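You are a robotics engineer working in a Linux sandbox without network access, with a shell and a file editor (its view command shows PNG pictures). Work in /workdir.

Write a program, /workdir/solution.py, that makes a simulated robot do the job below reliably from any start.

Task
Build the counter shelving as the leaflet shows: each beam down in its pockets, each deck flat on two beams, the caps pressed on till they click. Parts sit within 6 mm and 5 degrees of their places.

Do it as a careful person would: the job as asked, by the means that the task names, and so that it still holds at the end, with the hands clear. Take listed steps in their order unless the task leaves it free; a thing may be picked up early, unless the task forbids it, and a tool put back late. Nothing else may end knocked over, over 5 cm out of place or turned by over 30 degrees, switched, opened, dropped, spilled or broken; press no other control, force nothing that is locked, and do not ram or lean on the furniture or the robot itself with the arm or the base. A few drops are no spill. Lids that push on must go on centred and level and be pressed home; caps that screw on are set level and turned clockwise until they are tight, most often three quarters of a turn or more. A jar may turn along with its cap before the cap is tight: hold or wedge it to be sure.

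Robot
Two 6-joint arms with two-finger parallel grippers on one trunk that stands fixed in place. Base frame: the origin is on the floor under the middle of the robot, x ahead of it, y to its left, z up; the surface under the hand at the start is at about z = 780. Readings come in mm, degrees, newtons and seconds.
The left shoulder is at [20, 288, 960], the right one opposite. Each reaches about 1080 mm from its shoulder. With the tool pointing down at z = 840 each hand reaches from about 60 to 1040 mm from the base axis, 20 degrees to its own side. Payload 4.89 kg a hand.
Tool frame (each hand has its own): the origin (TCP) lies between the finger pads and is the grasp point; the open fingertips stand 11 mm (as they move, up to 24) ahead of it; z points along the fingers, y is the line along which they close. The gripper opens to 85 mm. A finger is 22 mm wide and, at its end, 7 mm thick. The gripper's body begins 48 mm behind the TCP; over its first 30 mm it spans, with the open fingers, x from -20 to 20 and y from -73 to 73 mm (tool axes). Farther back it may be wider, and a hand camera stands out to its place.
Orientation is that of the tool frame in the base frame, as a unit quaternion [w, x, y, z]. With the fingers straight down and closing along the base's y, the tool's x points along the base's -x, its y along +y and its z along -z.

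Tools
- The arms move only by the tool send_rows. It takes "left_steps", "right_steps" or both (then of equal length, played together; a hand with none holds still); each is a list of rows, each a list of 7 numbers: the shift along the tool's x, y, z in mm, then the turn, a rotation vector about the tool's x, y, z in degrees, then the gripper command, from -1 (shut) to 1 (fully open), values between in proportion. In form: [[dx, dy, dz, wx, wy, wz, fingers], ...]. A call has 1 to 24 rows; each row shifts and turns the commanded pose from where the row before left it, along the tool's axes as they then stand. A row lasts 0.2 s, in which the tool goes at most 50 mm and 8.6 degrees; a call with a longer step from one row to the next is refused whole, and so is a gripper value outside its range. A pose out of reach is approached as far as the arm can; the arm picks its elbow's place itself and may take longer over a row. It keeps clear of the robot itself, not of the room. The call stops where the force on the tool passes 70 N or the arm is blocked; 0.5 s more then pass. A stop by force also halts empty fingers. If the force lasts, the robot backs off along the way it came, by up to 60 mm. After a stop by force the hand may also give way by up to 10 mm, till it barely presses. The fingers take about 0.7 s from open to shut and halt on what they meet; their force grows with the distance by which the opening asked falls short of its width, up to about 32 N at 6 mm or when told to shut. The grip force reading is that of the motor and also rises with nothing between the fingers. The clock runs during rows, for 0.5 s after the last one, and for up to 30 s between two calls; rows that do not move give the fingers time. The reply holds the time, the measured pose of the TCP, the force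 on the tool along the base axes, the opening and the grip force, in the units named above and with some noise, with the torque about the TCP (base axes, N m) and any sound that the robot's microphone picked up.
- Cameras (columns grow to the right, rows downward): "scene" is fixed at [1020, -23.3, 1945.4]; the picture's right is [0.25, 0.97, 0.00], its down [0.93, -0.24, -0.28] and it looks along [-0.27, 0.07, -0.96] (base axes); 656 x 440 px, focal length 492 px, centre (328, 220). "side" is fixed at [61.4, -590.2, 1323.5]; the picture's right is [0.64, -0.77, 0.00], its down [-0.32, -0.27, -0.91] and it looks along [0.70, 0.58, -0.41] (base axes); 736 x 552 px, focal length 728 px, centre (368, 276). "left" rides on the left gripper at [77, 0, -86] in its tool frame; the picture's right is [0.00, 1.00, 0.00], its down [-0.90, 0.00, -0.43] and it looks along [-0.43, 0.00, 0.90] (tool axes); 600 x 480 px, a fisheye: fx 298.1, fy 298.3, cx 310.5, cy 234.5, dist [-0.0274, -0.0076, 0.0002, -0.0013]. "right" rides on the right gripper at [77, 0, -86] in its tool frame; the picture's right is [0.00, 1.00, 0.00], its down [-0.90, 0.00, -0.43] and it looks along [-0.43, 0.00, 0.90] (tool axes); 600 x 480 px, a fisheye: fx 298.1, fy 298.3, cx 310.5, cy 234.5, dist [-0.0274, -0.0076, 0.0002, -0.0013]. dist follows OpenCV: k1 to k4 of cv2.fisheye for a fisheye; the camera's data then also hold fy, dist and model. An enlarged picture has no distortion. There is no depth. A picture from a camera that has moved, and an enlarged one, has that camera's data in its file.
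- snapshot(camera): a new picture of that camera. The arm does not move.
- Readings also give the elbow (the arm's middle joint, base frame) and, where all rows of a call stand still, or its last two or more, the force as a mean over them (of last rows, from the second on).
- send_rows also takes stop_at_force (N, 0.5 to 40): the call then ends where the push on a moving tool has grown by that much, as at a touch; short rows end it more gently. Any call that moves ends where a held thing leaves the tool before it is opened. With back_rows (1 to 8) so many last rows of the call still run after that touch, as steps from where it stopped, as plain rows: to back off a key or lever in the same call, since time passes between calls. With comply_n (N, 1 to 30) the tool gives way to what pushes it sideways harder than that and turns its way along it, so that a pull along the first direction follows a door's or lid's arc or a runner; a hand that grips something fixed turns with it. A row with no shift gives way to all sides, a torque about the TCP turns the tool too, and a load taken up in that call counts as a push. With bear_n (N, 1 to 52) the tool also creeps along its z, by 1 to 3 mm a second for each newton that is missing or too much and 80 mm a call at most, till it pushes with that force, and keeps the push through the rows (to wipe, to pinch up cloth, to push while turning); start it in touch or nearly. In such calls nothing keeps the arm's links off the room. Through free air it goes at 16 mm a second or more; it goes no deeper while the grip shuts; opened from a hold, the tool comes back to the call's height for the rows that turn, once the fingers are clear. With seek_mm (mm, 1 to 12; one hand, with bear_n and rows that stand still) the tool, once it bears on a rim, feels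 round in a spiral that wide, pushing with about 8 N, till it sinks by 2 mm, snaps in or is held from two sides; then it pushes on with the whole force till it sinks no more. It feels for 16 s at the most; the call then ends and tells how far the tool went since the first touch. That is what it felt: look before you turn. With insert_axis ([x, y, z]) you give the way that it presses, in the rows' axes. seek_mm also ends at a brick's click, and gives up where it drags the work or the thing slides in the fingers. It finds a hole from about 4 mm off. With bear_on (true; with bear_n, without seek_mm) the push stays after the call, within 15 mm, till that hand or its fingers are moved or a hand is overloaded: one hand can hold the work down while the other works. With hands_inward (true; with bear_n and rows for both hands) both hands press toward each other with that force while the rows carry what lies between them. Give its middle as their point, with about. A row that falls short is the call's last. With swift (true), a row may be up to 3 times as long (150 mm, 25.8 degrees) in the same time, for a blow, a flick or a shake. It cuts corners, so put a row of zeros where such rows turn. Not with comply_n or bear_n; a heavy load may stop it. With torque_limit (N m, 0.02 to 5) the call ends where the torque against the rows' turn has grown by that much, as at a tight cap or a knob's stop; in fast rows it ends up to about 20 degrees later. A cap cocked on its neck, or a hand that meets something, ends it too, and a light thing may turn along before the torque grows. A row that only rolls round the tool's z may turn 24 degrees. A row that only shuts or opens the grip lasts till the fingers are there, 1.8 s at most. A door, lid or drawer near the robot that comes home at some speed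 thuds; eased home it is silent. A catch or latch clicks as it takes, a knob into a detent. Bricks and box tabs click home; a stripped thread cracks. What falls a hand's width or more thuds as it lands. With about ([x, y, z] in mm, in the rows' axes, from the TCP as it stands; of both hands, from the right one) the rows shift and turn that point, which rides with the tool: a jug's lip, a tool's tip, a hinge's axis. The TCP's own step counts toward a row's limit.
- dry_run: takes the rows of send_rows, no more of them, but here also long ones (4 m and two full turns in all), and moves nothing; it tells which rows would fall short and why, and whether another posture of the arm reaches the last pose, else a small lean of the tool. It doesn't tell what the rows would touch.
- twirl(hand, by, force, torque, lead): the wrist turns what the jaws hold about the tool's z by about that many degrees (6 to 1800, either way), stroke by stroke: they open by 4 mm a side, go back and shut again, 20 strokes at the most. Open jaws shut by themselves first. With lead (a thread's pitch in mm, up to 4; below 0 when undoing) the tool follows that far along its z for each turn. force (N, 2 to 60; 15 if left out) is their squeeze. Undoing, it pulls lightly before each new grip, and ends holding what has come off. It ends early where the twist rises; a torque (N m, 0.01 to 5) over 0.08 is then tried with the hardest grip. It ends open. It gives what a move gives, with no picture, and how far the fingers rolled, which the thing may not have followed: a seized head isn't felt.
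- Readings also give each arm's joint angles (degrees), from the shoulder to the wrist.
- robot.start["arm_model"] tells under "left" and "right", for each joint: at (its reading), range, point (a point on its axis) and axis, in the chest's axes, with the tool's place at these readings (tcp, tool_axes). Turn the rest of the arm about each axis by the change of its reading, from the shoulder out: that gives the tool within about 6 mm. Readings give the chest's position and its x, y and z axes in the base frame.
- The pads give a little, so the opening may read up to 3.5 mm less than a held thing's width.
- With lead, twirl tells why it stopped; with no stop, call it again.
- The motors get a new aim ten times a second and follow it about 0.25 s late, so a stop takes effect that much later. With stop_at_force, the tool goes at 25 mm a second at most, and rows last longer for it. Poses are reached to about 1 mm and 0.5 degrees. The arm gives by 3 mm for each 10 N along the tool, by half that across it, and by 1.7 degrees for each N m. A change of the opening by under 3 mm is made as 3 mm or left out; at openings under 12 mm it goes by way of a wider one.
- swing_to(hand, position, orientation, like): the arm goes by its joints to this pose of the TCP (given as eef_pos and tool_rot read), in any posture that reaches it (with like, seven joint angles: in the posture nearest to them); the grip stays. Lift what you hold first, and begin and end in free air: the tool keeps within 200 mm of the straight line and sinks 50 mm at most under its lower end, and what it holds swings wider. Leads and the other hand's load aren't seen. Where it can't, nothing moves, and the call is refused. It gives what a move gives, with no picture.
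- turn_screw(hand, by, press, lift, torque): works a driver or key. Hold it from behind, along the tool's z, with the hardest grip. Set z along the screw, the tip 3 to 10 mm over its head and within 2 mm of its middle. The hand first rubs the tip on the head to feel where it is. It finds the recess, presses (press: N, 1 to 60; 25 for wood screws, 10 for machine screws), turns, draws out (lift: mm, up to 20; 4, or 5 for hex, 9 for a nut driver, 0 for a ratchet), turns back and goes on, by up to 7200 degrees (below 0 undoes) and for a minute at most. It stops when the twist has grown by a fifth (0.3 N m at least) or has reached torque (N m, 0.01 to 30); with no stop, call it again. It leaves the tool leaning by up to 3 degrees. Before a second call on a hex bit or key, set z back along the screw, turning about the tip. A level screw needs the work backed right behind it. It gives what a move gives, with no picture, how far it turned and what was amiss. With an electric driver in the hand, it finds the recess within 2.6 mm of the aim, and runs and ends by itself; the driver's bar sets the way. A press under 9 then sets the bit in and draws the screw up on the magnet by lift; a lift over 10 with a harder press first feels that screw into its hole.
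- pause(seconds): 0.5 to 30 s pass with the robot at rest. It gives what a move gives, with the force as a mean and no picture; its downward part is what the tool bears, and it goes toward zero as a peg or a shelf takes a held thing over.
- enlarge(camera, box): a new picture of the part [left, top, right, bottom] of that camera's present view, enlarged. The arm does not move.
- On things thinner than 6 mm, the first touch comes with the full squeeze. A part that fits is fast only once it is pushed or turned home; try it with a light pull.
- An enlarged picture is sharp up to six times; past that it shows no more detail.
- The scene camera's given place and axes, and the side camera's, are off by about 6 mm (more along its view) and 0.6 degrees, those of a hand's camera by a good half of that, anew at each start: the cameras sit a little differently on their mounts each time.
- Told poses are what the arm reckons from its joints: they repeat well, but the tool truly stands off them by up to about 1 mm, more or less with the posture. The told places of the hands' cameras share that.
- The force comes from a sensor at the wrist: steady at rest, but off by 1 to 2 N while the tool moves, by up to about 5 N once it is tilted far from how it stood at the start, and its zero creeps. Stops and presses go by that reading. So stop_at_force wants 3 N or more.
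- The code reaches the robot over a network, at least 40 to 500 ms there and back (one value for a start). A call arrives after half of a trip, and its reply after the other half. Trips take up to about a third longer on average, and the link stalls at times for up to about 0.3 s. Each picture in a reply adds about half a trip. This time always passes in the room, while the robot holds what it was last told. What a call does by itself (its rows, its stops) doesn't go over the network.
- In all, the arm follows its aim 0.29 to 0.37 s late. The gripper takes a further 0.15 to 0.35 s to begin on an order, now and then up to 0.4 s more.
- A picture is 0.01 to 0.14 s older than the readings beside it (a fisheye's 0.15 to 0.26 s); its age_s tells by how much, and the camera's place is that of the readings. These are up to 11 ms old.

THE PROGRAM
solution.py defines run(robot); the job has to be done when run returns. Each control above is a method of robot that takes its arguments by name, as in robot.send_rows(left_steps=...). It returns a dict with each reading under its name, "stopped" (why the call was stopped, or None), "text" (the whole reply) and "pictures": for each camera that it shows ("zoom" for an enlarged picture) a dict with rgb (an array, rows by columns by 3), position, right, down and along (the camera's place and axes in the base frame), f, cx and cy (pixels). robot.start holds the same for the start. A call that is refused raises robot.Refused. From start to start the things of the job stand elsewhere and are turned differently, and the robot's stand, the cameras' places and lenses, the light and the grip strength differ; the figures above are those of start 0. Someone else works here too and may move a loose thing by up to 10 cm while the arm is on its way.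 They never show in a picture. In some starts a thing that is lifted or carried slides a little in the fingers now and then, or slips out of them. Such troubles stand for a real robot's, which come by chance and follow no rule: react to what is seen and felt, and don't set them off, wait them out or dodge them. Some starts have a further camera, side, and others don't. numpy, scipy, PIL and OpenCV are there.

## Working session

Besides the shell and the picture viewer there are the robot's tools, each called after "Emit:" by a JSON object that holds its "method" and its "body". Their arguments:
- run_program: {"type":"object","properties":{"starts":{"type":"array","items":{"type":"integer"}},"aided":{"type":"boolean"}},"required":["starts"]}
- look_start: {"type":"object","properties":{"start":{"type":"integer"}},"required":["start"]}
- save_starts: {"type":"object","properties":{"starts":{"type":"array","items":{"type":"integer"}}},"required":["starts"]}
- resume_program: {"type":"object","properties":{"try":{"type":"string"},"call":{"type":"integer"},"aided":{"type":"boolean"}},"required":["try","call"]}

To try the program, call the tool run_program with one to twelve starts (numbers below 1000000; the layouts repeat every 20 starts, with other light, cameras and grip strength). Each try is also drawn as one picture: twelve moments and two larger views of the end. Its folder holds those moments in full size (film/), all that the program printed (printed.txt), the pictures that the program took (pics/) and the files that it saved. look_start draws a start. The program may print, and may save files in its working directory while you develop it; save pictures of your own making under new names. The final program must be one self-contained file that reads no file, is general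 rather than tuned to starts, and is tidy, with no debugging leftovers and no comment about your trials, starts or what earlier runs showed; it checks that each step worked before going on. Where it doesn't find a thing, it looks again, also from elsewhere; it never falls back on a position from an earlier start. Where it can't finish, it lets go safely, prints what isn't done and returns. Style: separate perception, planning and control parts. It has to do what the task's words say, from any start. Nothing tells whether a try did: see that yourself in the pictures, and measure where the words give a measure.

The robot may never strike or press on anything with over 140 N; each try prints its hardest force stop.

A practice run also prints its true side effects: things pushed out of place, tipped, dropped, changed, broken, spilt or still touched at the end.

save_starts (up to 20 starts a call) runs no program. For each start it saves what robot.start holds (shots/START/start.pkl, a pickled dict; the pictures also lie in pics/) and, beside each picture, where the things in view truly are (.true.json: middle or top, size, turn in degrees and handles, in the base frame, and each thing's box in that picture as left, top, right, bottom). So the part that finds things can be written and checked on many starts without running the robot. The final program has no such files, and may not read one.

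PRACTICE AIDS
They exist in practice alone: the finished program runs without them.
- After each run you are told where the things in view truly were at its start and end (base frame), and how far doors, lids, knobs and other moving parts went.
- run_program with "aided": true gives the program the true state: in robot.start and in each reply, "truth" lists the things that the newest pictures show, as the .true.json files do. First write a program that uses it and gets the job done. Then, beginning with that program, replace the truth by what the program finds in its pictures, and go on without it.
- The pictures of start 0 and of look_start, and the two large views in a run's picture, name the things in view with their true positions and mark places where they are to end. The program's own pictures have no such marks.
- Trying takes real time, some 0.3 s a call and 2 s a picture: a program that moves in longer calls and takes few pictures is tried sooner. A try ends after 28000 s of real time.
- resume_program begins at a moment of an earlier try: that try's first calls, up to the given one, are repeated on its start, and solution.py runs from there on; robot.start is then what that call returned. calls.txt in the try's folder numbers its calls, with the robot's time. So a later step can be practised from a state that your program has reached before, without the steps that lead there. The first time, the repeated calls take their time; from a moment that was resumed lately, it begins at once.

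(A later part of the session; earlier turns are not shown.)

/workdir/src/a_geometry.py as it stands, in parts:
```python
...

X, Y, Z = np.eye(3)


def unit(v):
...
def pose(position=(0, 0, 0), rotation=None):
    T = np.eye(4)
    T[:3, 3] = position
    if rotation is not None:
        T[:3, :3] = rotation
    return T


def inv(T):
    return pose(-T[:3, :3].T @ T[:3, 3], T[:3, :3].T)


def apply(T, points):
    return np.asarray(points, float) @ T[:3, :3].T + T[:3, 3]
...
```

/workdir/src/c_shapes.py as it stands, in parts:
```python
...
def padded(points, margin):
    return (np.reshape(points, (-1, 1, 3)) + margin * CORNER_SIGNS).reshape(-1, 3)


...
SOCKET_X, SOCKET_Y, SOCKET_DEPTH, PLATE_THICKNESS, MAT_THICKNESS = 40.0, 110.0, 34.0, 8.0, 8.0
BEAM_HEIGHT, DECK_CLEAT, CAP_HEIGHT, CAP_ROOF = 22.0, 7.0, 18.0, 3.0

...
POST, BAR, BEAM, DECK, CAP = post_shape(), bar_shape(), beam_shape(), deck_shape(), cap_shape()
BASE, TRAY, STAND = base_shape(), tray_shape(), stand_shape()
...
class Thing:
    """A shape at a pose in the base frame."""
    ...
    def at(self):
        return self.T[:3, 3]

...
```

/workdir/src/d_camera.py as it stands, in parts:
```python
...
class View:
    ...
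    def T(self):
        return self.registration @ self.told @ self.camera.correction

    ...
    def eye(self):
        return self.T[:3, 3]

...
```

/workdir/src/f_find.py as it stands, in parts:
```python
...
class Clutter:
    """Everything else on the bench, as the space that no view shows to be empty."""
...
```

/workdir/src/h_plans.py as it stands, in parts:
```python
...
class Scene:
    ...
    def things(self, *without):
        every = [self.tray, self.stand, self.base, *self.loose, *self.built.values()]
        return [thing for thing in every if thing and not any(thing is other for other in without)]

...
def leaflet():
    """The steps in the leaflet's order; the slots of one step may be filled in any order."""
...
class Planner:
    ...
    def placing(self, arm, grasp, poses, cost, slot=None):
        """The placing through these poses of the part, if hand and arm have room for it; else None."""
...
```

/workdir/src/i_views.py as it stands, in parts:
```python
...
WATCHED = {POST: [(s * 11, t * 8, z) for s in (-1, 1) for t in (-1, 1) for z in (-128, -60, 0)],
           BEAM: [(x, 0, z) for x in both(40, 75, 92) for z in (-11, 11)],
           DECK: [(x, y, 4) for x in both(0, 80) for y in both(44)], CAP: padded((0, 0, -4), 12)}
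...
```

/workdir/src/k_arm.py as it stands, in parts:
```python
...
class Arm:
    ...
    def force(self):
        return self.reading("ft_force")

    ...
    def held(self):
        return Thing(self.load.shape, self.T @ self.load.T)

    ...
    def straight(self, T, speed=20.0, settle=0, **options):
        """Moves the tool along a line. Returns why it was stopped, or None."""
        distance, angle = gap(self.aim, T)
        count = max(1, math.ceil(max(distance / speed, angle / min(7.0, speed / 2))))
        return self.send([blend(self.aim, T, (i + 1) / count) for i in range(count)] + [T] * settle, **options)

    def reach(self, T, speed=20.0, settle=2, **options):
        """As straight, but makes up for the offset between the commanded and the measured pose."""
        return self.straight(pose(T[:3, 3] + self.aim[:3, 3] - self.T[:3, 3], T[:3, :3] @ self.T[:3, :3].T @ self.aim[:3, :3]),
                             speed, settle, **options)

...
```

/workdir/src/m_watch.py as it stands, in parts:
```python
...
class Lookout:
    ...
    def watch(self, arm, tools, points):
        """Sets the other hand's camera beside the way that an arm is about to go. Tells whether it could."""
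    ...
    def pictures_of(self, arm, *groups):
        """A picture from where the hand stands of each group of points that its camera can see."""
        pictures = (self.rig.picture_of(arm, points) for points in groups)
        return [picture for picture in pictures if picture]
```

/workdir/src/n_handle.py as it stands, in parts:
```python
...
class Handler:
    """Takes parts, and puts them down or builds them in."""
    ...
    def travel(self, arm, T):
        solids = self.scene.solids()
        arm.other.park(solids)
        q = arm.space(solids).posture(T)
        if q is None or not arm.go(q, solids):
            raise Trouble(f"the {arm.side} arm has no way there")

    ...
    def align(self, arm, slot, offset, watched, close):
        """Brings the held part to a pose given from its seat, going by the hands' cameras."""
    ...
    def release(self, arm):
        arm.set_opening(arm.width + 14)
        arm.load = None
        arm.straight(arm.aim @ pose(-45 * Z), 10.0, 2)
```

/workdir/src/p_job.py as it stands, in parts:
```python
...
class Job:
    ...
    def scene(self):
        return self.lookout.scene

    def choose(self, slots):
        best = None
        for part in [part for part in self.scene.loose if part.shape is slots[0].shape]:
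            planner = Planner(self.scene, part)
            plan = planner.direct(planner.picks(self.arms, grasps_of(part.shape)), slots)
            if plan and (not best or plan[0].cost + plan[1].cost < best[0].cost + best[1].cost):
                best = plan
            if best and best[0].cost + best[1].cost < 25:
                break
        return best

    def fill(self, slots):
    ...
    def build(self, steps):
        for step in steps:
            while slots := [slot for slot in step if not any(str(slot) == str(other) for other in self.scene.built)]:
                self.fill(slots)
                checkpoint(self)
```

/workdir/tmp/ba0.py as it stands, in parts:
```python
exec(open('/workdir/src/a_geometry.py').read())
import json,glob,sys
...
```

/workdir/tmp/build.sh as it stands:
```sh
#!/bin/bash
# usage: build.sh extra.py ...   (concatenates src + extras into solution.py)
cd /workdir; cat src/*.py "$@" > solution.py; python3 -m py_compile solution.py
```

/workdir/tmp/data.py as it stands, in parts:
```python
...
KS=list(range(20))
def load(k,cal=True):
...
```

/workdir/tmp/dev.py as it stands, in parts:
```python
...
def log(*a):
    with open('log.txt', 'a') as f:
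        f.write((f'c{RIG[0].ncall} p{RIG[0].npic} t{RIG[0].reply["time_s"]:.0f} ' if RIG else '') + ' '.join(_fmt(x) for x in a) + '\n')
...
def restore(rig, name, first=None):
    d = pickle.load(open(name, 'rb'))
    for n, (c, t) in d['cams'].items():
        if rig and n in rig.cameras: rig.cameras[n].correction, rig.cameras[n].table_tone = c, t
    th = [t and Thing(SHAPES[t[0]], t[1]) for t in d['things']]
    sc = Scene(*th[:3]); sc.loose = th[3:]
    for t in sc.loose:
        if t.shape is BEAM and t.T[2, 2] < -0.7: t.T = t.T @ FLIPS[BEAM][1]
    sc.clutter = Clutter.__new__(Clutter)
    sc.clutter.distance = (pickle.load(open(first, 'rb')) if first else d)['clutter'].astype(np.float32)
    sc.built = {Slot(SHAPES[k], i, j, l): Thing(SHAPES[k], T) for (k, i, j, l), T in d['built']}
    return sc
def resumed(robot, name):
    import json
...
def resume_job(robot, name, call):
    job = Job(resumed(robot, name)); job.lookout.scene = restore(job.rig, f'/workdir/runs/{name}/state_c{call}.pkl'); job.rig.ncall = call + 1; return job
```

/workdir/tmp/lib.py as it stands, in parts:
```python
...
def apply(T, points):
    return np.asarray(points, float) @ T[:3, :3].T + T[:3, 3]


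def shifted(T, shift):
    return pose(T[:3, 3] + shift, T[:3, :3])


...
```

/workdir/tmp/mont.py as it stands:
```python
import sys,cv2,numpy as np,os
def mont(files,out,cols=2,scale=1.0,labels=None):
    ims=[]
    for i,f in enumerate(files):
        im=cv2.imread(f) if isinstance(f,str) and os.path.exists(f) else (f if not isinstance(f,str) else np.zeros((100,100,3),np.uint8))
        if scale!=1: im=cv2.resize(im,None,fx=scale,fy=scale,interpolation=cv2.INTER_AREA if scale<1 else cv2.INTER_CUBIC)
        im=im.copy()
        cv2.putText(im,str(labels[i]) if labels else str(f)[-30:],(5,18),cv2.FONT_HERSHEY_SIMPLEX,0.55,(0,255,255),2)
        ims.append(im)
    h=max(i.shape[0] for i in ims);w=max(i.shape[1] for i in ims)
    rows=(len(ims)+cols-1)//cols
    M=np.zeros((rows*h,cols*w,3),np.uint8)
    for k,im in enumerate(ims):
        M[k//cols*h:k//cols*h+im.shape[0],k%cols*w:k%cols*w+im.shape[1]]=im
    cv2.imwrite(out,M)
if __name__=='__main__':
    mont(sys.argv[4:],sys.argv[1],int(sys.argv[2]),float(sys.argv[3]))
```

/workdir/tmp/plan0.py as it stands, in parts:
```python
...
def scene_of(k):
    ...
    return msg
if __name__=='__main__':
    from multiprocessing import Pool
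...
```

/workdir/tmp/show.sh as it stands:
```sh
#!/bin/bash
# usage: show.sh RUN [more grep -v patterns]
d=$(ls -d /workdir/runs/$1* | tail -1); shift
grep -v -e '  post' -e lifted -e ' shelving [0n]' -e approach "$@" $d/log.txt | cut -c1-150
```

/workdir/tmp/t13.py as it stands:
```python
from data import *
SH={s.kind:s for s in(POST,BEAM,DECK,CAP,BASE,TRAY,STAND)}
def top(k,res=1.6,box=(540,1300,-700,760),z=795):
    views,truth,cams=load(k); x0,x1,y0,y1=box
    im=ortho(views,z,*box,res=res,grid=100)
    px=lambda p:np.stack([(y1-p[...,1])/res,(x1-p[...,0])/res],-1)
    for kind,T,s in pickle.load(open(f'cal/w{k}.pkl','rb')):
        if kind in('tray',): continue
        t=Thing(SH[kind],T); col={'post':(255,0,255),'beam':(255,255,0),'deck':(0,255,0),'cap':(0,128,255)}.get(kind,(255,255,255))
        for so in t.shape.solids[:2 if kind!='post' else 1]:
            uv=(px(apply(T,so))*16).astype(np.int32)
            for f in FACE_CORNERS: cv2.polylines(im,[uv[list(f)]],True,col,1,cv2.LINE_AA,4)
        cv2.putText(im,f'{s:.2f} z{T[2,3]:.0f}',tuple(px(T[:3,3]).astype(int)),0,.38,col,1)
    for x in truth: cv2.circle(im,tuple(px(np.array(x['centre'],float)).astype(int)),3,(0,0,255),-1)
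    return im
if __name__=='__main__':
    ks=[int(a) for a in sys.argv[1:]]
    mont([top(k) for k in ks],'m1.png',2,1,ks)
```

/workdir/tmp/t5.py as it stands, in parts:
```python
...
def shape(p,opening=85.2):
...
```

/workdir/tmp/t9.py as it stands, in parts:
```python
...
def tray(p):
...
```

Emit:
{"method": "resume_program", "body": {"try": "022_start18", "call": 208}}

```text
start 18: the program crashed; ended at 600 s after 90 calls; force stops 0; side effects: beam is still touched; picture: runs/023_start18/film.png
truly, at the start (base frame, mm): shelving post middle [938.0, -149.0, 795.0], turned 109.0 degrees; shelving post middle [730.0, -277.0, 812.0], turned -148.0 degrees; shelving post middle [874.0, -137.0, 825.0], turned -149.0 degrees; shelving post middle [982.0, -289.0, 905.0], turned 144.0 degrees; shelving beam middle [779.0, -180.0, 799.0], turned -90.0 degrees; shelving beam middle [748.0, -180.0, 800.0], turned -90.0 degrees; shelving beam middle [713.0, -180.0, 799.0], turned -90.0 degrees; shelving beam middle [680.0, -180.0, 799.0], turned -90.0 degrees; shelving beam middle [647.0, -180.0, 799.0], turned -90.0 degrees; shelving beam middle [614.0, -180.0, 799.0], turned -90.0 degrees; shelving deck middle [646.0, 475.0, 806.0], turned -90.0 degrees; shelving deck middle [760.0, 476.0, 806.0], turned -90.0 degrees; shelving deck middle [948.0, 428.0, 803.0], turned -5.0 degrees; post cap middle [633.0, 332.0, 797.0], turned -90.0 degrees; post cap middle [577.0, 337.0, 793.0], turned -12.0 degrees; post cap middle [634.0, -32.0, 797.0], turned -90.0 degrees
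truly, at the end (base frame, mm): shelving post middle [618.0, 260.0, 921.0], turned 90.0 degrees; shelving post middle [699.0, 40.0, 921.0], turned 90.0 degrees; shelving post middle [698.0, 260.0, 921.0], turned 91.0 degrees; shelving post middle [618.0, 40.0, 921.0], turned -90.0 degrees; shelving beam middle [684.0, 161.0, 984.0], turned -90.0 degrees; shelving beam middle [746.0, -180.0, 799.0], turned -90.0 degrees; shelving beam middle [713.0, -180.0, 799.0], turned -90.0 degrees; shelving beam middle [680.0, -180.0, 799.0], turned -90.0 degrees; shelving beam middle [699.0, 150.0, 869.0], turned 90.0 degrees; shelving beam middle [619.0, 151.0, 869.0], turned -90.0 degrees; shelving deck middle [646.0, 475.0, 806.0], turned -90.0 degrees; shelving deck middle [659.0, 150.0, 892.0], turned 90.0 degrees; shelving deck middle [1028.0, 424.0, 799.0], turned -3.0 degrees; post cap middle [633.0, 332.0, 797.0], turned -90.0 degrees; post cap middle [577.0, 337.0, 793.0], turned -12.0 degrees; post cap middle [634.0, -32.0, 797.0], turned -90.0 degrees
Traceback (most recent call last):
  File "solution.py", line 2114, in run
    job.build(leaflet()[:7])
    ~~~~~~~~~^^^^^^^^^^^^^^^
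  File "solution.py", line 2052, in build
    self.fill(slots)
    ~~~~~~~~~^^^^^^^
  File "solution.py", line 2047, in fill
    self.handler.insert(arm, placing)
    ~~~~~~~~~~~~~~~~~~~^^^^^^^^^^^^^^
  File "solution.py", line 1983, in insert
    self.align(arm, slot, offset, watched, True)
    ~~~~~~~~~~^^^^^^^^^^^^^^^^^^^^^^^^^^^^^^^^^^
  File "solution.py", line 1961, in align
    self.lookout.find_shelving(views, side_views, [arm.held()])
    ~~~~~~~~~~~~~~~~~~~~~~~~~~^^^^^^^^^^^^^^^^^^^^^^^^^^^^^^^^^
  File "solution.py", line 1885, in find_shelving
    raise Trouble("the shelving isn't where it was")
<run_path>.Trouble: the shelving isn't where it was
```

```bash
cd /workdir && tmp/show.sh 023 -e ' load ' -e shut -e glance -e watched
```

```text
c214 p2 t430 inspect deck [946.9 429.1 791.9] [0.68 0.68] [[0.93 0.64] [0.92 0.63]]
c214 p2 t430 PLAN deck [946.4 428.3 791.7 5.51 -0.58 174.7] left [0.00 -19.8 34.0 122.0 -122.0 10.7] 7.11 deck of level 1 0.00
c218 p3 t442 TROUBLE a deck has moved
c224 p6 t451 CHECKPOINT built 6
c228 p8 t462 inspect deck [760.4 475.9 795.2] [0.82 0.82] [[0.20 0.11] [0.21 0.11]]
c228 p8 t462 PLAN deck [760.3 476.0 795.3 0.54 0.15 90.1] left [0.00 11.0 34.6 -109.2 109.2 31.3] 16.8 deck of level 1 0.00
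c237 p10 t482 CHECKPOINT built 6
c242 p12 t495 align [4.21 1.81 0.52] 0.95
c245 p14 t497 align [-0.64 -0.48 -0.08] 0.37
c251 p17 t508 align [-3.08 0.28 1.12] 1.08
c255 p20 t511 align [-0.02 -0.05 0.49] 0.25
c257 p20 t515 descend 6 True [-0.10 -0.07 0.80] [-0.40 -0.60 0.70] [0.04 -0.09 0.04]
c261 p22 t518 SEATED deck of level 1 0.70 125.2 [-0.54 0.07 0.24 -0.08 0.05 -0.42]
c261 p22 t518 CHECKPOINT built 7
c266 p24 t549 inspect beam [779.0 -179.9 798.3] [0.78 0.77] [[1.60 1.05] [1.62 0.93]]
c266 p24 t549 PLAN beam [778.3 -179.8 799.7 -0.43 -0.72 90.3] right [-64.9 0.00 25.3 179.0 0.00 -18.8] 22.9 rear beam of level 2 0.00
c275 p26 t574 CHECKPOINT built 7
c279 p28 t582 align [-0.42 -1.07 -0.74] 0.00
c285 p31 t590 align [-0.05 1.06 1.84] 0.00
c290 p34 t594 align [0.41 5.90 3.79] 0.00
c294 p37 t597 align [0.32 7.27 8.53] 2.70
```

```bash
cd /workdir && tail -42 runs/023_start18/log.txt | grep -v '  post' | cut -c1-130; python3 tmp/mont.py tmp/m1.png 4 0.6 $(ls runs/023_start18/pics/*zoom.png | tail -14 | sed -n '1,2p;6,11p')
```

```text
c266 p24 t549 PLAN beam [778.3 -179.8 799.7 -0.43 -0.72 90.3] right [-64.9 0.00 25.3 179.0 0.00 -18.8] 22.9 rear beam of level 2 0
c269 p25 t563 glance 0.81 78.8 [0.52 -0.09 0.26] 0.47
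c271 p25 t567 approach None [-0.13 0.24 0.49 0.05 -0.09 -0.18] [0.20 -0.40 -0.10]
c272 p25 t569 shut 8.00 8 [0.30 -0.30 -0.30] 33.1
c274 p25 t574 lifted 8.00 [0.20 -0.60 -1.50]
c275 p26 t574 load 1 False 0.75 43.5 [0.06 0.37 -0.06 -0.03 -0.00 0.09]
c275 p26 t574 CHECKPOINT built 7
c277 p26 t582 watched True [-267.3 0.19 212.6]
c279 p28 t582 shelving 0.72 238.6 [0.26 -0.80 -1.05 -0.02 -0.06 -0.31]
c279 p28 t582 shelving 0.71 603.9 [-0.37 1.40 0.64 -0.04 0.09 0.22]
c279 p28 t582 load 2 True 0.66 101.8 [0.31 0.05 -0.59 0.03 0.18 -0.11]
c279 p28 t582 align [-0.42 -1.07 -0.74] 0.00
c285 p31 t590 shelving 0.74 194.2 [-0.34 -0.13 0.10 0.00 -0.01 -0.00]
c285 p31 t590 shelving 0.71 560.4 [0.32 1.62 0.45 -0.03 0.12 0.17]
c285 p31 t590 load 3 True 0.69 131.7 [-0.90 -0.21 -2.98 -0.18 1.03 0.01]
c285 p31 t590 align [-0.05 1.06 1.84] 0.00
c290 p34 t594 shelving 0.69 151.8 [-0.12 -0.12 -0.11 -0.01 -0.02 -0.06]
c290 p34 t594 shelving 0.67 442.4 [2.03 1.72 -0.86 0.01 0.12 0.26]
c290 p34 t594 load 3 True 0.67 133.3 [-6.20 -0.19 -4.89 -0.15 -0.57 0.14]
c290 p34 t594 align [0.41 5.90 3.79] 0.00
c294 p37 t597 shelving 0.59 135.5 [-0.11 -0.51 -0.53 0.01 -0.04 -0.12]
c294 p37 t597 shelving 0.47 236.9 [5.21 1.88 -1.89 0.07 0.09 0.27]
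c294 p37 t597 load 3 True 0.43 101.8 [-8.23 -0.79 -13.1 0.87 4.12 -0.05]
c294 p37 t597 align [0.32 7.27 8.53] 2.70
c298 p40 t600 shelving 0.54 114.3 [-0.89 -0.38 -0.67 0.01 0.00 -0.06]
c298 p40 t600 shelving 0.15 77.6 [-0.84 1.78 -0.33 0.01 -0.01 -0.45]
```

View /workdir/tmp/m1.png

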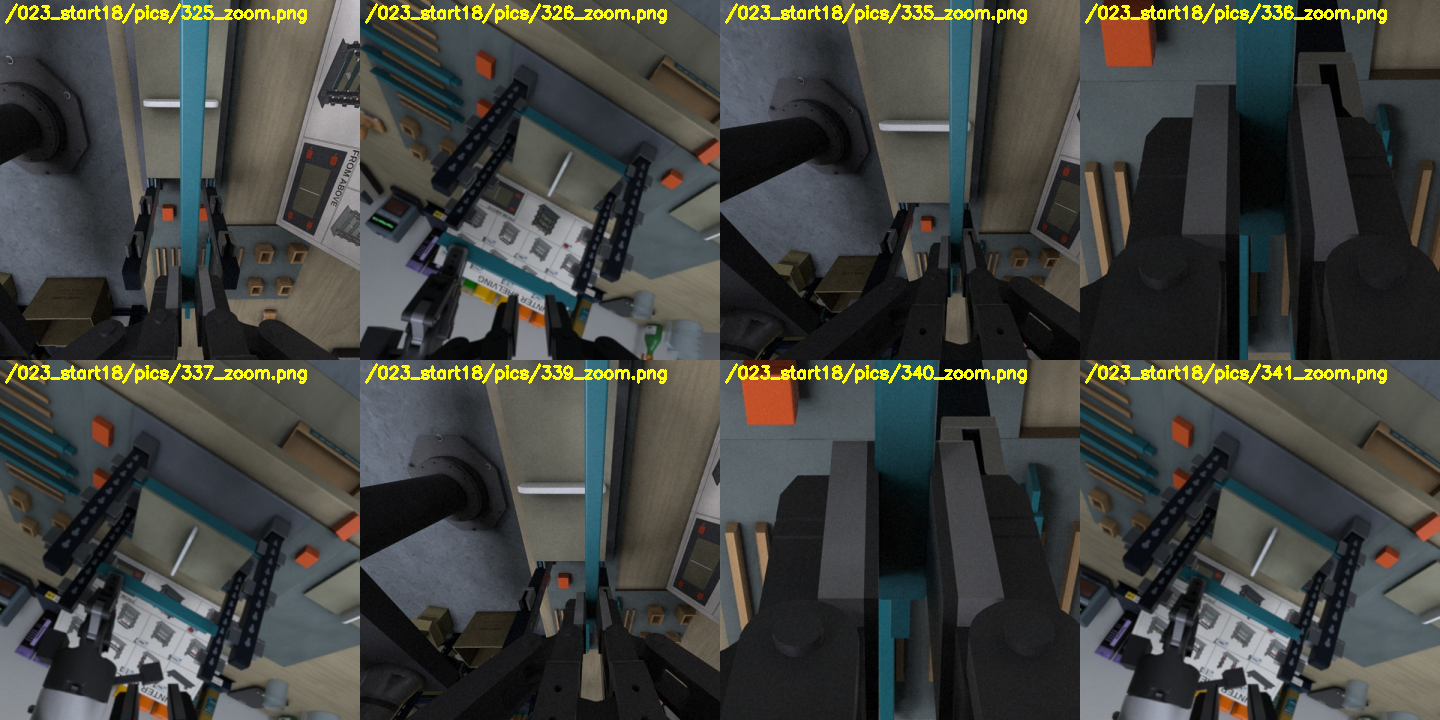

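```bash
cd /workdir && python3 - <<'EOF'
p='/workdir/src/a_geometry.py'; s=open(p).read()
s=s.replace('''def inv(T):
    return pose(-T[:3, :3].T @ T[:3, 3], T[:3, :3].T)


''','')
s=s.replace('''X, Y, Z = np.eye(3)
''','''X, Y, Z = np.eye(3)
inv = np.linalg.inv
''')
open(p,'w').write(s)
p='/workdir/src/p_job.py'; s=open(p).read()
s=s.replace('''            if best and best[0].cost + best[1].cost < 25:
                break
''','')
open(p,'w').write(s)
p='/workdir/tmp/dev.py'; s=open(p).read()
s=s.replace("    return sc\ndef resumed","    for t in sc.things(): t.T = pose(t.at, Rotation.from_matrix(t.T[:3, :3]).as_matrix())\n    return sc\ndef resumed")
open(p,'w').write(s)
EOF
cat > tmp/e6.py <<'EOF'

def run(robot):
    job=resume_job(robot,'023_start18',261)
    job.build(leaflet()[:7])
EOF
tmp/build.sh tmp/dev.py tmp/e6.py
```

```text
(no output)
```

Emit:
{"method": "resume_program", "body": {"try": "023_start18", "call": 261}}

```text
start 18: the program crashed; ended at 945 s after 195 calls; force stops 0; side effects: none; picture: runs/024_start18/film.png
truly, at the start (base frame, mm): shelving post middle [938.0, -149.0, 795.0], turned 109.0 degrees; shelving post middle [730.0, -277.0, 812.0], turned -148.0 degrees; shelving post middle [874.0, -137.0, 825.0], turned -149.0 degrees; shelving post middle [982.0, -289.0, 905.0], turned 144.0 degrees; shelving beam middle [779.0, -180.0, 799.0], turned -90.0 degrees; shelving beam middle [748.0, -180.0, 800.0], turned -90.0 degrees; shelving beam middle [713.0, -180.0, 799.0], turned -90.0 degrees; shelving beam middle [680.0, -180.0, 799.0], turned -90.0 degrees; shelving beam middle [647.0, -180.0, 799.0], turned -90.0 degrees; shelving beam middle [614.0, -180.0, 799.0], turned -90.0 degrees; shelving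 deck middle [646.0, 475.0, 806.0], turned -90.0 degrees; shelving deck middle [760.0, 476.0, 806.0], turned -90.0 degrees; shelving deck middle [948.0, 428.0, 803.0], turned -5.0 degrees; post cap middle [633.0, 332.0, 797.0], turned -90.0 degrees; post cap middle [577.0, 337.0, 793.0], turned -12.0 degrees; post cap middle [634.0, -32.0, 797.0], turned -90.0 degrees
truly, at the end (base frame, mm): shelving post middle [618.0, 260.0, 921.0], turned 90.0 degrees; shelving post middle [698.0, 40.0, 921.0], turned 90.0 degrees; shelving post middle [698.0, 260.0, 921.0], turned 90.0 degrees; shelving post middle [619.0, 40.0, 921.0], turned -90.0 degrees; shelving beam middle [699.0, 150.0, 944.0], turned -90.0 degrees; shelving beam middle [619.0, 150.0, 944.0], turned 90.0 degrees; shelving beam middle [619.0, 150.0, 1019.0], turned -90.0 degrees; shelving beam middle [698.0, 150.0, 1019.0], turned 90.0 degrees; shelving beam middle [699.0, 150.0, 869.0], turned 90.0 degrees; shelving beam middle [619.0, 151.0, 869.0], turned -90.0 degrees; shelving deck middle [659.0, 150.0, 967.0], turned 90.0 degrees; shelving deck middle [658.0, 150.0, 892.0], turned 89.0 degrees; shelving deck middle [1028.0, 424.0, 799.0], turned -3.0 degrees; post cap middle [633.0, 332.0, 797.0], turned -90.0 degrees; post cap middle [577.0, 337.0, 793.0], turned -12.0 degrees; post cap middle [634.0, -32.0, 797.0], turned -90.0 degrees
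Traceback (most recent call last):
  File "solution.py", line 2110, in run
    job.build(leaflet()[:7])
    ~~~~~~~~~^^^^^^^^^^^^^^^
  File "solution.py", line 2047, in build
    self.fill(slots)
    ~~~~~~~~~^^^^^^^
  File "solution.py", line 2024, in fill
    pick, placing = self.choose(slots)
    ^^^^^^^^^^^^^
TypeError: cannot unpack non-iterable NoneType object
```

```bash
cd /workdir; tmp/show.sh 024 -e ' load ' -e shut -e glance -e watched -e CHECK; grep CHECK runs/024*/log.txt | tail -2
```

```text
c267 p2 t548 inspect beam [779.0 -179.9 798.3] [0.79 0.77] [[1.02 1.01] [0.99 0.97]]
c267 p2 t548 PLAN beam [778.5 -180.0 799.1 -0.44 -0.63 90.2] right [-45.0 -0.00 23.5 180.0 0.00 0.00] 24.0 rear beam of level 2 0.11
c280 p6 t580 align [-0.36 0.08 -0.78] 0.41
c286 p9 t588 align [-0.09 -0.28 0.16] 0.48
c291 p12 t592 align [0.48 -1.96 -0.75] 0.86
c296 p15 t596 align [0.28 0.64 -0.55] 0.77
c298 p15 t602 descend 6 True [0.34 0.19 0.66] [-0.60 -0.60 0.50] [0.14 -0.04 0.02]
c302 p17 t605 SEATED rear beam of level 2 0.58 130.9 [-0.96 2.23 2.17 12.6 -0.14 -0.13]
c307 p19 t636 inspect beam [745.3 -179.7 799.4] [0.76 0.77] [[1.10 2.37] [1.12 2.50]]
c307 p19 t636 PLAN beam [745.4 -180.8 799.7 1.93 1.03 89.9] right [-45.0 -0.00 23.5 180.0 0.00 0.00] 24.2 front beam of level 2 0.07
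c321 p23 t666 align [0.68 1.35 0.29] 1.38
c326 p26 t672 align [0.07 -0.42 1.03] 0.64
c331 p29 t676 align [1.09 -0.20 -0.08] 0.23
c333 p29 t681 descend 6 True [0.55 0.91 -0.34] [-0.30 -0.30 0.50] [0.09 -0.02 0.01]
c337 p31 t684 SEATED front beam of level 2 0.75 139.6 [-0.26 -2.78 1.03 -15.0 0.24 -0.17]
c342 p33 t700 inspect deck [646.3 475.5 796.0] [0.87 0.87] [[1.22 0.91] [1.22 0.91]]
c342 p33 t700 PLAN deck [646.0 474.9 795.0 -0.10 -0.22 90.1] left [0.00 -41.3 33.1 -100.8 100.8 41.8] 18.6 deck of level 2 0.00
c358 p37 t740 align [0.64 0.54 1.49] 0.46
c364 p40 t748 align [0.88 -0.98 1.42] 0.37
c366 p40 t753 descend 6 True [0.13 0.17 0.26] [-0.80 0.20 0.70] [0.01 0.01 0.00]
c370 p42 t756 SEATED deck of level 2 0.71 119.2 [-0.23 0.31 0.43 0.14 0.08 0.25]
c375 p44 t796 inspect beam [680.6 -181.0 799.3] [0.80 0.80] [[1.32 3.83] [1.31 3.80]]
c375 p44 t796 PLAN beam [680.3 -179.9 800.1 -2.87 -2.60 90.0] right [70.0 0.00 23.5 180.0 0.00 0.00] 23.0 rear beam of level 3 0.00
c389 p48 t841 align [1.00 -2.53 0.59] 0.31
c392 p50 t843 align [-0.13 0.08 0.17] 0.38
c397 p53 t848 align [0.51 -0.15 -0.21] 0.40
c402 p56 t853 align [0.14 -0.70 0.07] 0.18
c407 p59 t857 align [1.77 2.82 -0.88] 0.48
c411 p62 t860 align [-0.49 -1.47 0.43] 0.49
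c413 p62 t866 descend 6 True [-0.50 0.56 -0.22] [-0.80 -0.40 0.80] [-0.01 -0.11 0.01]
c417 p64 t870 SEATED rear beam of level 3 0.70 143.1 [0.51 1.33 -0.64 6.92 -0.02 -0.30]
c422 p66 t888 inspect beam [711.5 -180.1 798.9] [0.82 0.80] [[1.24 7.73] [1.11 7.01]]
c422 p66 t888 PLAN beam [712.8 -179.9 798.9 -1.09 -1.29 90.0] right [-75.1 -0.00 19.3 179.0 0.00 18.8] 30.3 front beam of level 3 0.00
c435 p70 t922 align [0.16 -1.16 0.08] 0.25
c440 p73 t926 align [-0.36 1.10 1.25] 0.19
c445 p76 t931 align [0.59 -0.21 0.22] 0.60
c450 p79 t935 align [-0.17 0.33 -0.25] 0.40
c452 p79 t941 descend 6 True [0.79 0.24 -0.64] [-0.70 0.30 0.90] [-0.07 -0.06 0.00]
c456 p81 t944 SEATED front beam of level 3 0.64 147.4 [-0.14 3.31 1.91 20.2 -0.01 0.02]
c431 p68 t914 CHECKPOINT built 11
c456 p81 t944 CHECKPOINT built 12
```

```bash
cd /workdir && python3 tmp/mont.py tmp/m1.png 4 0.62 runs/024_start18/pics/$(ls runs/024_start18/pics | grep zoom.png | sed -n '30p') runs/024_start18/pics/$(ls runs/024_start18/pics | grep zoom.png | sed -n '31p') $(ls runs/024_start18/pics/*zoom.png | tail -2); ls runs/024_start18/pics | grep -c zoom.png
```

```text
82
```

View /workdir/tmp/m1.png

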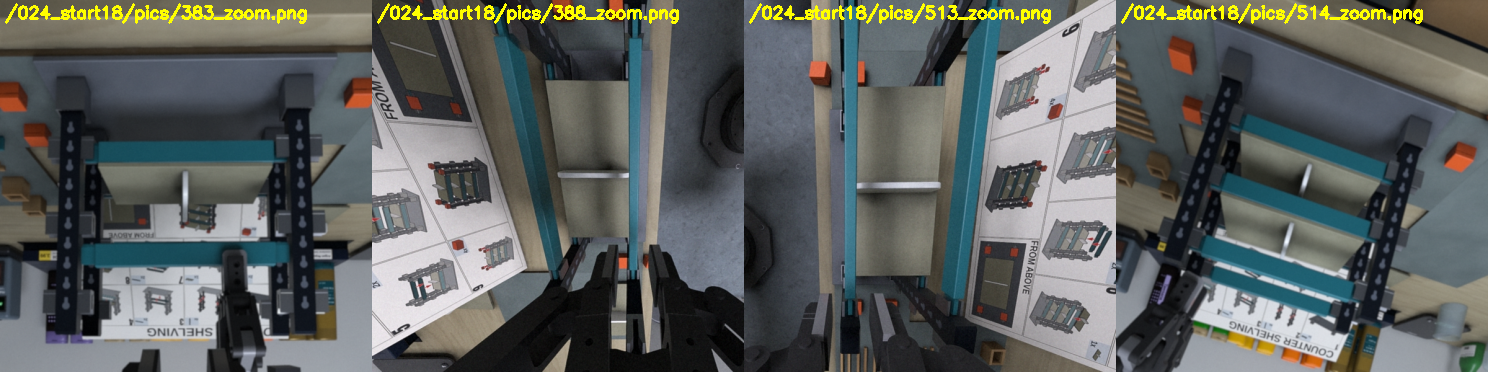

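```bash
cd /workdir
cat > tmp/e7.py <<'EOF'

def insert(self, arm, placing):
        slot = placing.slot
        offsets = [inv(self.scene.seat(slot)) @ P for P in placing.poses]
        tools = [P @ inv(arm.load.T) for P in placing.poses]
        self.travel(arm, tools[0])
        points = np.vstack([apply(placing.poses[k], WATCHED[slot.shape]) for k in (0, -2, -1)])
        watched = self.lookout.watch(arm, [tools[-1] @ pose(-45 * Z), *tools], points)
        self.align(arm, slot, offsets[0], watched, False)
        for offset in offsets[1:-1]:
            arm.reach(self.scene.seat(slot) @ offset @ inv(arm.load.T), 5.0, stop_at_force=6)
            self.align(arm, slot, offset, watched, True)
        seat = self.scene.seat(slot) @ offsets[-1]
        pic=lambda: self.lookout.pictures_of(arm.other,padded(seat[:3,3],35))
        pic()
        stopped = arm.reach(shifted(seat, -6 * Z) @ inv(arm.load.T), 3.0, 1, stop_at_force=5)
        log("descend", bool(stopped), arm.held().at - seat[:3, 3], arm.force); pic()
        for k in range(8):
            arm.straight(shifted(arm.aim,-2*Z),2,3); log('press',arm.held().at - seat[:3, 3], arm.force,arm.width)
            if arm.force[2]>48: break
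        pic()
        arm.straight(shifted(arm.T,0*Z),2,3)
        self.release(arm); pic()
        self.scene.built[slot] = Thing(slot.shape, seat)
Handler.insert=insert
def run(robot):
    job=resume_job(robot,'024_start18',456)
    job.fill(leaflet()[7])
EOF
tmp/build.sh tmp/dev.py tmp/e7.py
```

```text
(no output)
```

Emit:
{"method": "resume_program", "body": {"try": "024_start18", "call": 456}}

```text
start 18: the program ran to its end; ended at 1010 s after 41 calls; force stops 0; side effects: none; picture: runs/025_start18/film.png
truly, at the start (base frame, mm): shelving post middle [938.0, -149.0, 795.0], turned 109.0 degrees; shelving post middle [730.0, -277.0, 812.0], turned -148.0 degrees; shelving post middle [874.0, -137.0, 825.0], turned -149.0 degrees; shelving post middle [982.0, -289.0, 905.0], turned 144.0 degrees; shelving beam middle [779.0, -180.0, 799.0], turned -90.0 degrees; shelving beam middle [748.0, -180.0, 800.0], turned -90.0 degrees; shelving beam middle [713.0, -180.0, 799.0], turned -90.0 degrees; shelving beam middle [680.0, -180.0, 799.0], turned -90.0 degrees; shelving beam middle [647.0, -180.0, 799.0], turned -90.0 degrees; shelving beam middle [614.0, -180.0, 799.0], turned -90.0 degrees; shelving deck middle [646.0, 475.0, 806.0], turned -90.0 degrees; shelving deck middle [760.0, 476.0, 806.0], turned -90.0 degrees; shelving deck middle [948.0, 428.0, 803.0], turned -5.0 degrees; post cap middle [633.0, 332.0, 797.0], turned -90.0 degrees; post cap middle [577.0, 337.0, 793.0], turned -12.0 degrees; post cap middle [634.0, -32.0, 797.0], turned -90.0 degrees
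truly, at the end (base frame, mm): shelving post middle [618.0, 260.0, 921.0], turned 90.0 degrees; shelving post middle [698.0, 40.0, 921.0], turned 90.0 degrees; shelving post middle [699.0, 260.0, 921.0], turned 90.0 degrees; shelving post middle [618.0, 40.0, 921.0], turned -90.0 degrees; shelving beam middle [699.0, 150.0, 944.0], turned -90.0 degrees; shelving beam middle [618.0, 150.0, 944.0], turned 90.0 degrees; shelving beam middle [619.0, 150.0, 1019.0], turned -90.0 degrees; shelving beam middle [698.0, 150.0, 1019.0], turned 90.0 degrees; shelving beam middle [699.0, 150.0, 869.0], turned 90.0 degrees; shelving beam middle [619.0, 151.0, 869.0], turned -90.0 degrees; shelving deck middle [659.0, 150.0, 967.0], turned 90.0 degrees; shelving deck middle [658.0, 150.0, 892.0], turned 90.0 degrees; shelving deck middle [1028.0, 424.0, 799.0], turned -3.0 degrees; post cap middle [633.0, 332.0, 797.0], turned -90.0 degrees; post cap middle [577.0, 338.0, 793.0], turned -12.0 degrees; post cap middle [634.0, -32.0, 797.0], turned -90.0 degrees
```

```bash
cd /workdir; tmp/show.sh 025; python3 tmp/mont.py tmp/m1.png 4 0.55 $(ls runs/025_start18/pics/*zoom.png | tail -8)
```

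```text
c462 p2 t959 inspect cap [698.6 -31.9 796.5] [0.79 0.80] [[1.21 5.41] [1.21 5.40]]
c462 p2 t959 PLAN cap [698.6 -32.8 795.7 -0.24 -0.86 89.9] right [-17.3 0.00 20.0 166.3 0.00 68.9] 3.75 rear left cap 0.00
c465 p3 t964 glance 0.82 26.9 [0.11 0.17 0.20] 0.17
c468 p3 t970 shut 20.0 20 [-0.90 0.20 1.80] 33.0
c471 p4 t974 load 1 False 0.75 17.1 [-0.03 0.88 -0.15 -0.03 -0.00 -0.02]
c471 p4 t974 CHECKPOINT built 12
c475 p6 t981 load 2 False 0.53 20.7 [-0.36 0.08 -0.14 -0.00 -0.00 -0.01]
c475 p6 t981 align [-0.26 0.13 -1.14] 0.37
c480 p9 t986 load 3 True 0.76 47.7 [0.12 -0.20 0.06 -0.00 -0.86 -0.09]
c480 p9 t986 align [0.40 -0.49 -0.08] 0.54
c483 p10 t991 descend True [-0.36 0.04 4.05] [-0.50 0.30 2.70]
c485 p11 t993 press [-0.33 0.02 3.92] [-0.60 0.40 5.00] 20.0
c486 p11 t994 press [-0.40 -0.14 3.75] [-0.70 0.60 8.30] 20.0
c487 p11 t996 press [-0.13 -0.06 3.71] [-0.70 0.50 11.6] 20.0
c488 p11 t997 press [-0.45 -0.16 3.49] [-0.70 0.60 14.7] 20.0
c489 p11 t999 press [-0.11 0.08 3.43] [-0.60 0.30 18.0] 20.0
c490 p11 t1000 press [-0.23 -0.07 3.37] [-0.70 0.30 21.3] 20.0
c491 p11 t1002    reply [heard: snap] [heard]
c491 p11 t1002 press [0.12 -0.06 2.48] [-0.30 0.20 21.3] 20.0
c492 p11 t1003 press [-0.29 -0.35 2.38] [-0.30 0.20 25.6] 20.0
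```

View /workdir/tmp/m1.png

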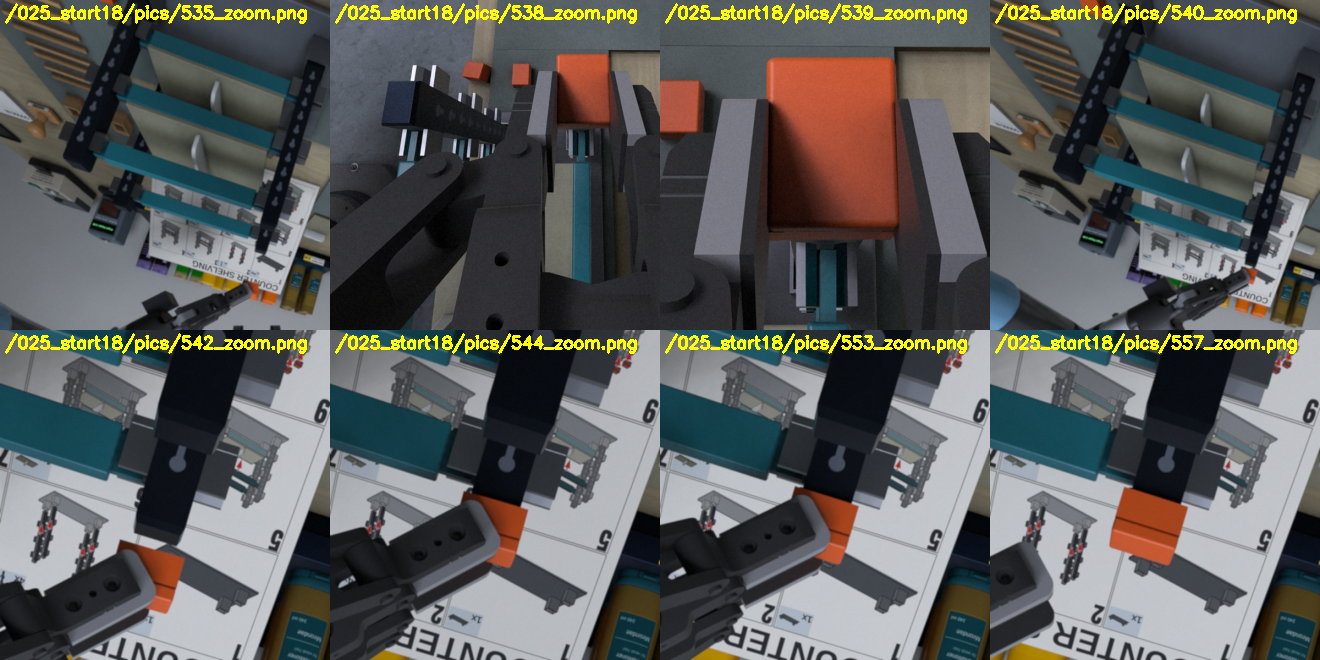

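```bash
cd /workdir
ls runs | tail -4; cat src/n_handle.py | head -60; sed -n 1,200p src/m_watch.py | grep -n "def "
```

```text
022_start18
023_start18
024_start18
025_start18


# ---------------------------------------------------------------- control: handling parts

class Handler:
    """Takes parts, and puts them down or builds them in."""

    def __init__(self, rig, lookout):
        self.rig, self.lookout = rig, lookout

    @property
    def scene(self):
        return self.lookout.scene

    def travel(self, arm, T):
        solids = self.scene.solids()
        arm.other.park(solids)
        q = arm.space(solids).posture(T)
        if q is None or not arm.go(q, solids):
            raise Trouble(f"the {arm.side} arm has no way there")

    def take(self, pick):
        arm, part, grasp, planned = pick.arm, pick.part, pick.grasp, pick.T
        self.travel(arm, shifted(planned, pick.back))
        arm.set_opening(grasp.opening)
        if not self.lookout.glance(part, arm):
            raise Trouble(f"a {part.shape.kind} has moved")
        T = pose(pick.T[:3, 3], pick.T[:3, :3])
        arm.reach(shifted(T, 0.35 * pick.back), 14.0)
        stopped = arm.reach(T, 5.0, stop_at_force=6)
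        log("approach", stopped, inv(T) @ arm.T, arm.force)
        if stopped and gap(arm.T, T)[0] > 3:
            raise Trouble(f"the fingers met something on the way to a {part.shape.kind}")
        arm.set_opening(0)
        log("shut", arm.width, grasp.width, arm.force, arm.reading("gripper_force"))
        if not -4.0 < arm.width - grasp.width < 2.0:
            raise Trouble(f"the fingers didn't shut on a {part.shape.kind}")
        self.scene.loose.remove(part)
        arm.load = Thing(part.shape, grasp.held)
        for P in pick.lifts:
            if arm.straight(shifted(P, T[:3, 3] - planned[:3, 3]), 5.0, stop_at_force=15):
                raise Trouble(f"a {part.shape.kind} caught on something")
        arm.rest()
        log("lifted", arm.width, arm.force)
        self.lookout.find_load(arm, self.lookout.pictures_of(arm, padded(arm.held().spheres()[:, :3], 25)))

    def look_at_work(self, arm, watched, close):
        """Pictures of the shelving and the held part, by the working hand and by the one that watches."""
        whole, spots = [thing.corners() for thing in self.scene.shelving()], []
        if arm.load:
            held = arm.held()
            whole.append(padded(held.spheres()[::4, :3], 15))
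            spots = [padded(spot, 22) for spot in apply(held.T, SIGHTS[held.shape]) if close and arm.sees(spot)]
        return (self.lookout.pictures_of(arm, np.vstack(whole), *spots[:1]),
                self.lookout.pictures_of(arm.other, np.vstack(whole)) if watched else [])

    def align(self, arm, slot, offset, watched, close):
        """Brings the held part to a pose given from its seat, going by the hands' cameras."""
        for _ in range(3):
            views, side_views = self.look_at_work(arm, watched, close)
13:    def __init__(self, rig):
16:    def solids(self):
19:    def overview(self, sides=("right", "left")):
28:    def survey(self):
46:    def missing(self, shape):
49:    def view(self, arms, points, distance, earlier=(), subject=None):
62:    def views(self, arms, points, distance, count, subject=None):
68:    def inspect(self, part, arm):
84:    def refresh(self, views, *without):
97:    def search_near(self, place, shape, views=()):
108:    def glance(self, part, arm):
119:    def watch(self, arm, tools, points):
129:    def find_load(self, arm, views):
146:    def find_shelving(self, views, side_views=(), hiders=()):
170:    def pictures_of(self, arm, *groups):
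```

```bash
cd /workdir/tmp && export OMP_NUM_THREADS=1 && sed -i 's/CAP_HEIGHT, CAP_ROOF = 22.0, 7.0, 18.0, 3.0/CAP_HEIGHT, CAP_ROOF = 22.0, 7.0, 18.0, 5.5/' ../src/c_shapes.py && cat > top.py <<'EOF'
from plan0 import *
COL={'post':(40,40,40),'beam':(160,140,0),'deck':(90,160,160),'cap':(0,90,255),'base':(170,130,130),'tray':(190,205,190),'stand':(255,120,200)}
def top(sc,extra=(),S=0.36,title='',x0=540,x1=1240,yw=1100):
    yc=sc.tray.at[1]; im=np.full((int((x1-x0)*S),int(yw*S),3),245,np.uint8)
    def px(P): P=np.atleast_2d(P); return (np.c_[(yc+yw/2-P[:,1])*S,(x1-P[:,0])*S]*16).round().astype(np.int32)
    occ=np.argwhere(sc.clutter.distance[:,:,:6].min(2)<=0)*8+Clutter.LOW[:2]
    for p in px(occ)//16: cv2.rectangle(im,tuple(p-1),tuple(p+1),(190,190,220),-1)
    for t in [sc.tray,sc.base]+sorted(sc.loose+list(sc.built.values()),key=lambda t:t.at[2])+[sc.stand]+list(extra):
        for n,s in enumerate(t.shape.solids):
            h=cv2.convexHull(px(apply(t.T,s))); c=COL[t.shape.kind]
            if t.shape is STAND: cv2.polylines(im,[h],True,c if n<2 else (255,0,0),1,cv2.LINE_AA,4)
            elif any(t is e for e in extra): cv2.polylines(im,[h],True,(0,0,255),1,cv2.LINE_AA,4)
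            else: cv2.fillConvexPoly(im,h,c if t.shape is not TRAY or n<3 else (90,150,210),cv2.LINE_AA,4)
        if t.shape is POST: cv2.circle(im,tuple(px(apply(t.T,(0,0,-118)))[0]),40,(0,220,0),-1,cv2.LINE_AA,4)
    for y in(-420,420): cv2.circle(im,tuple(px([60,y,0])[0]),int(923*S*16),(0,170,0),1,cv2.LINE_AA,4)
    cv2.putText(im,title,(3,14),0,.5,(0,0,255),1); cv2.rectangle(im,(0,0),(im.shape[1]-1,im.shape[0]-1),(0,0,0),1)
    return im,px
def grid(ims,cols):
    ims=list(ims)+[np.zeros_like(ims[0])]*(-len(ims)%cols)
    return np.vstack([np.hstack(ims[i:i+cols]) for i in range(0,len(ims),cols)])
if __name__=='__main__':
    cv2.imwrite('m1.png',grid([top(scene_of(k),title=str(k))[0] for k in KS if k!=14],4))
EOF
python3 top.py
```

```text
(no output)
```

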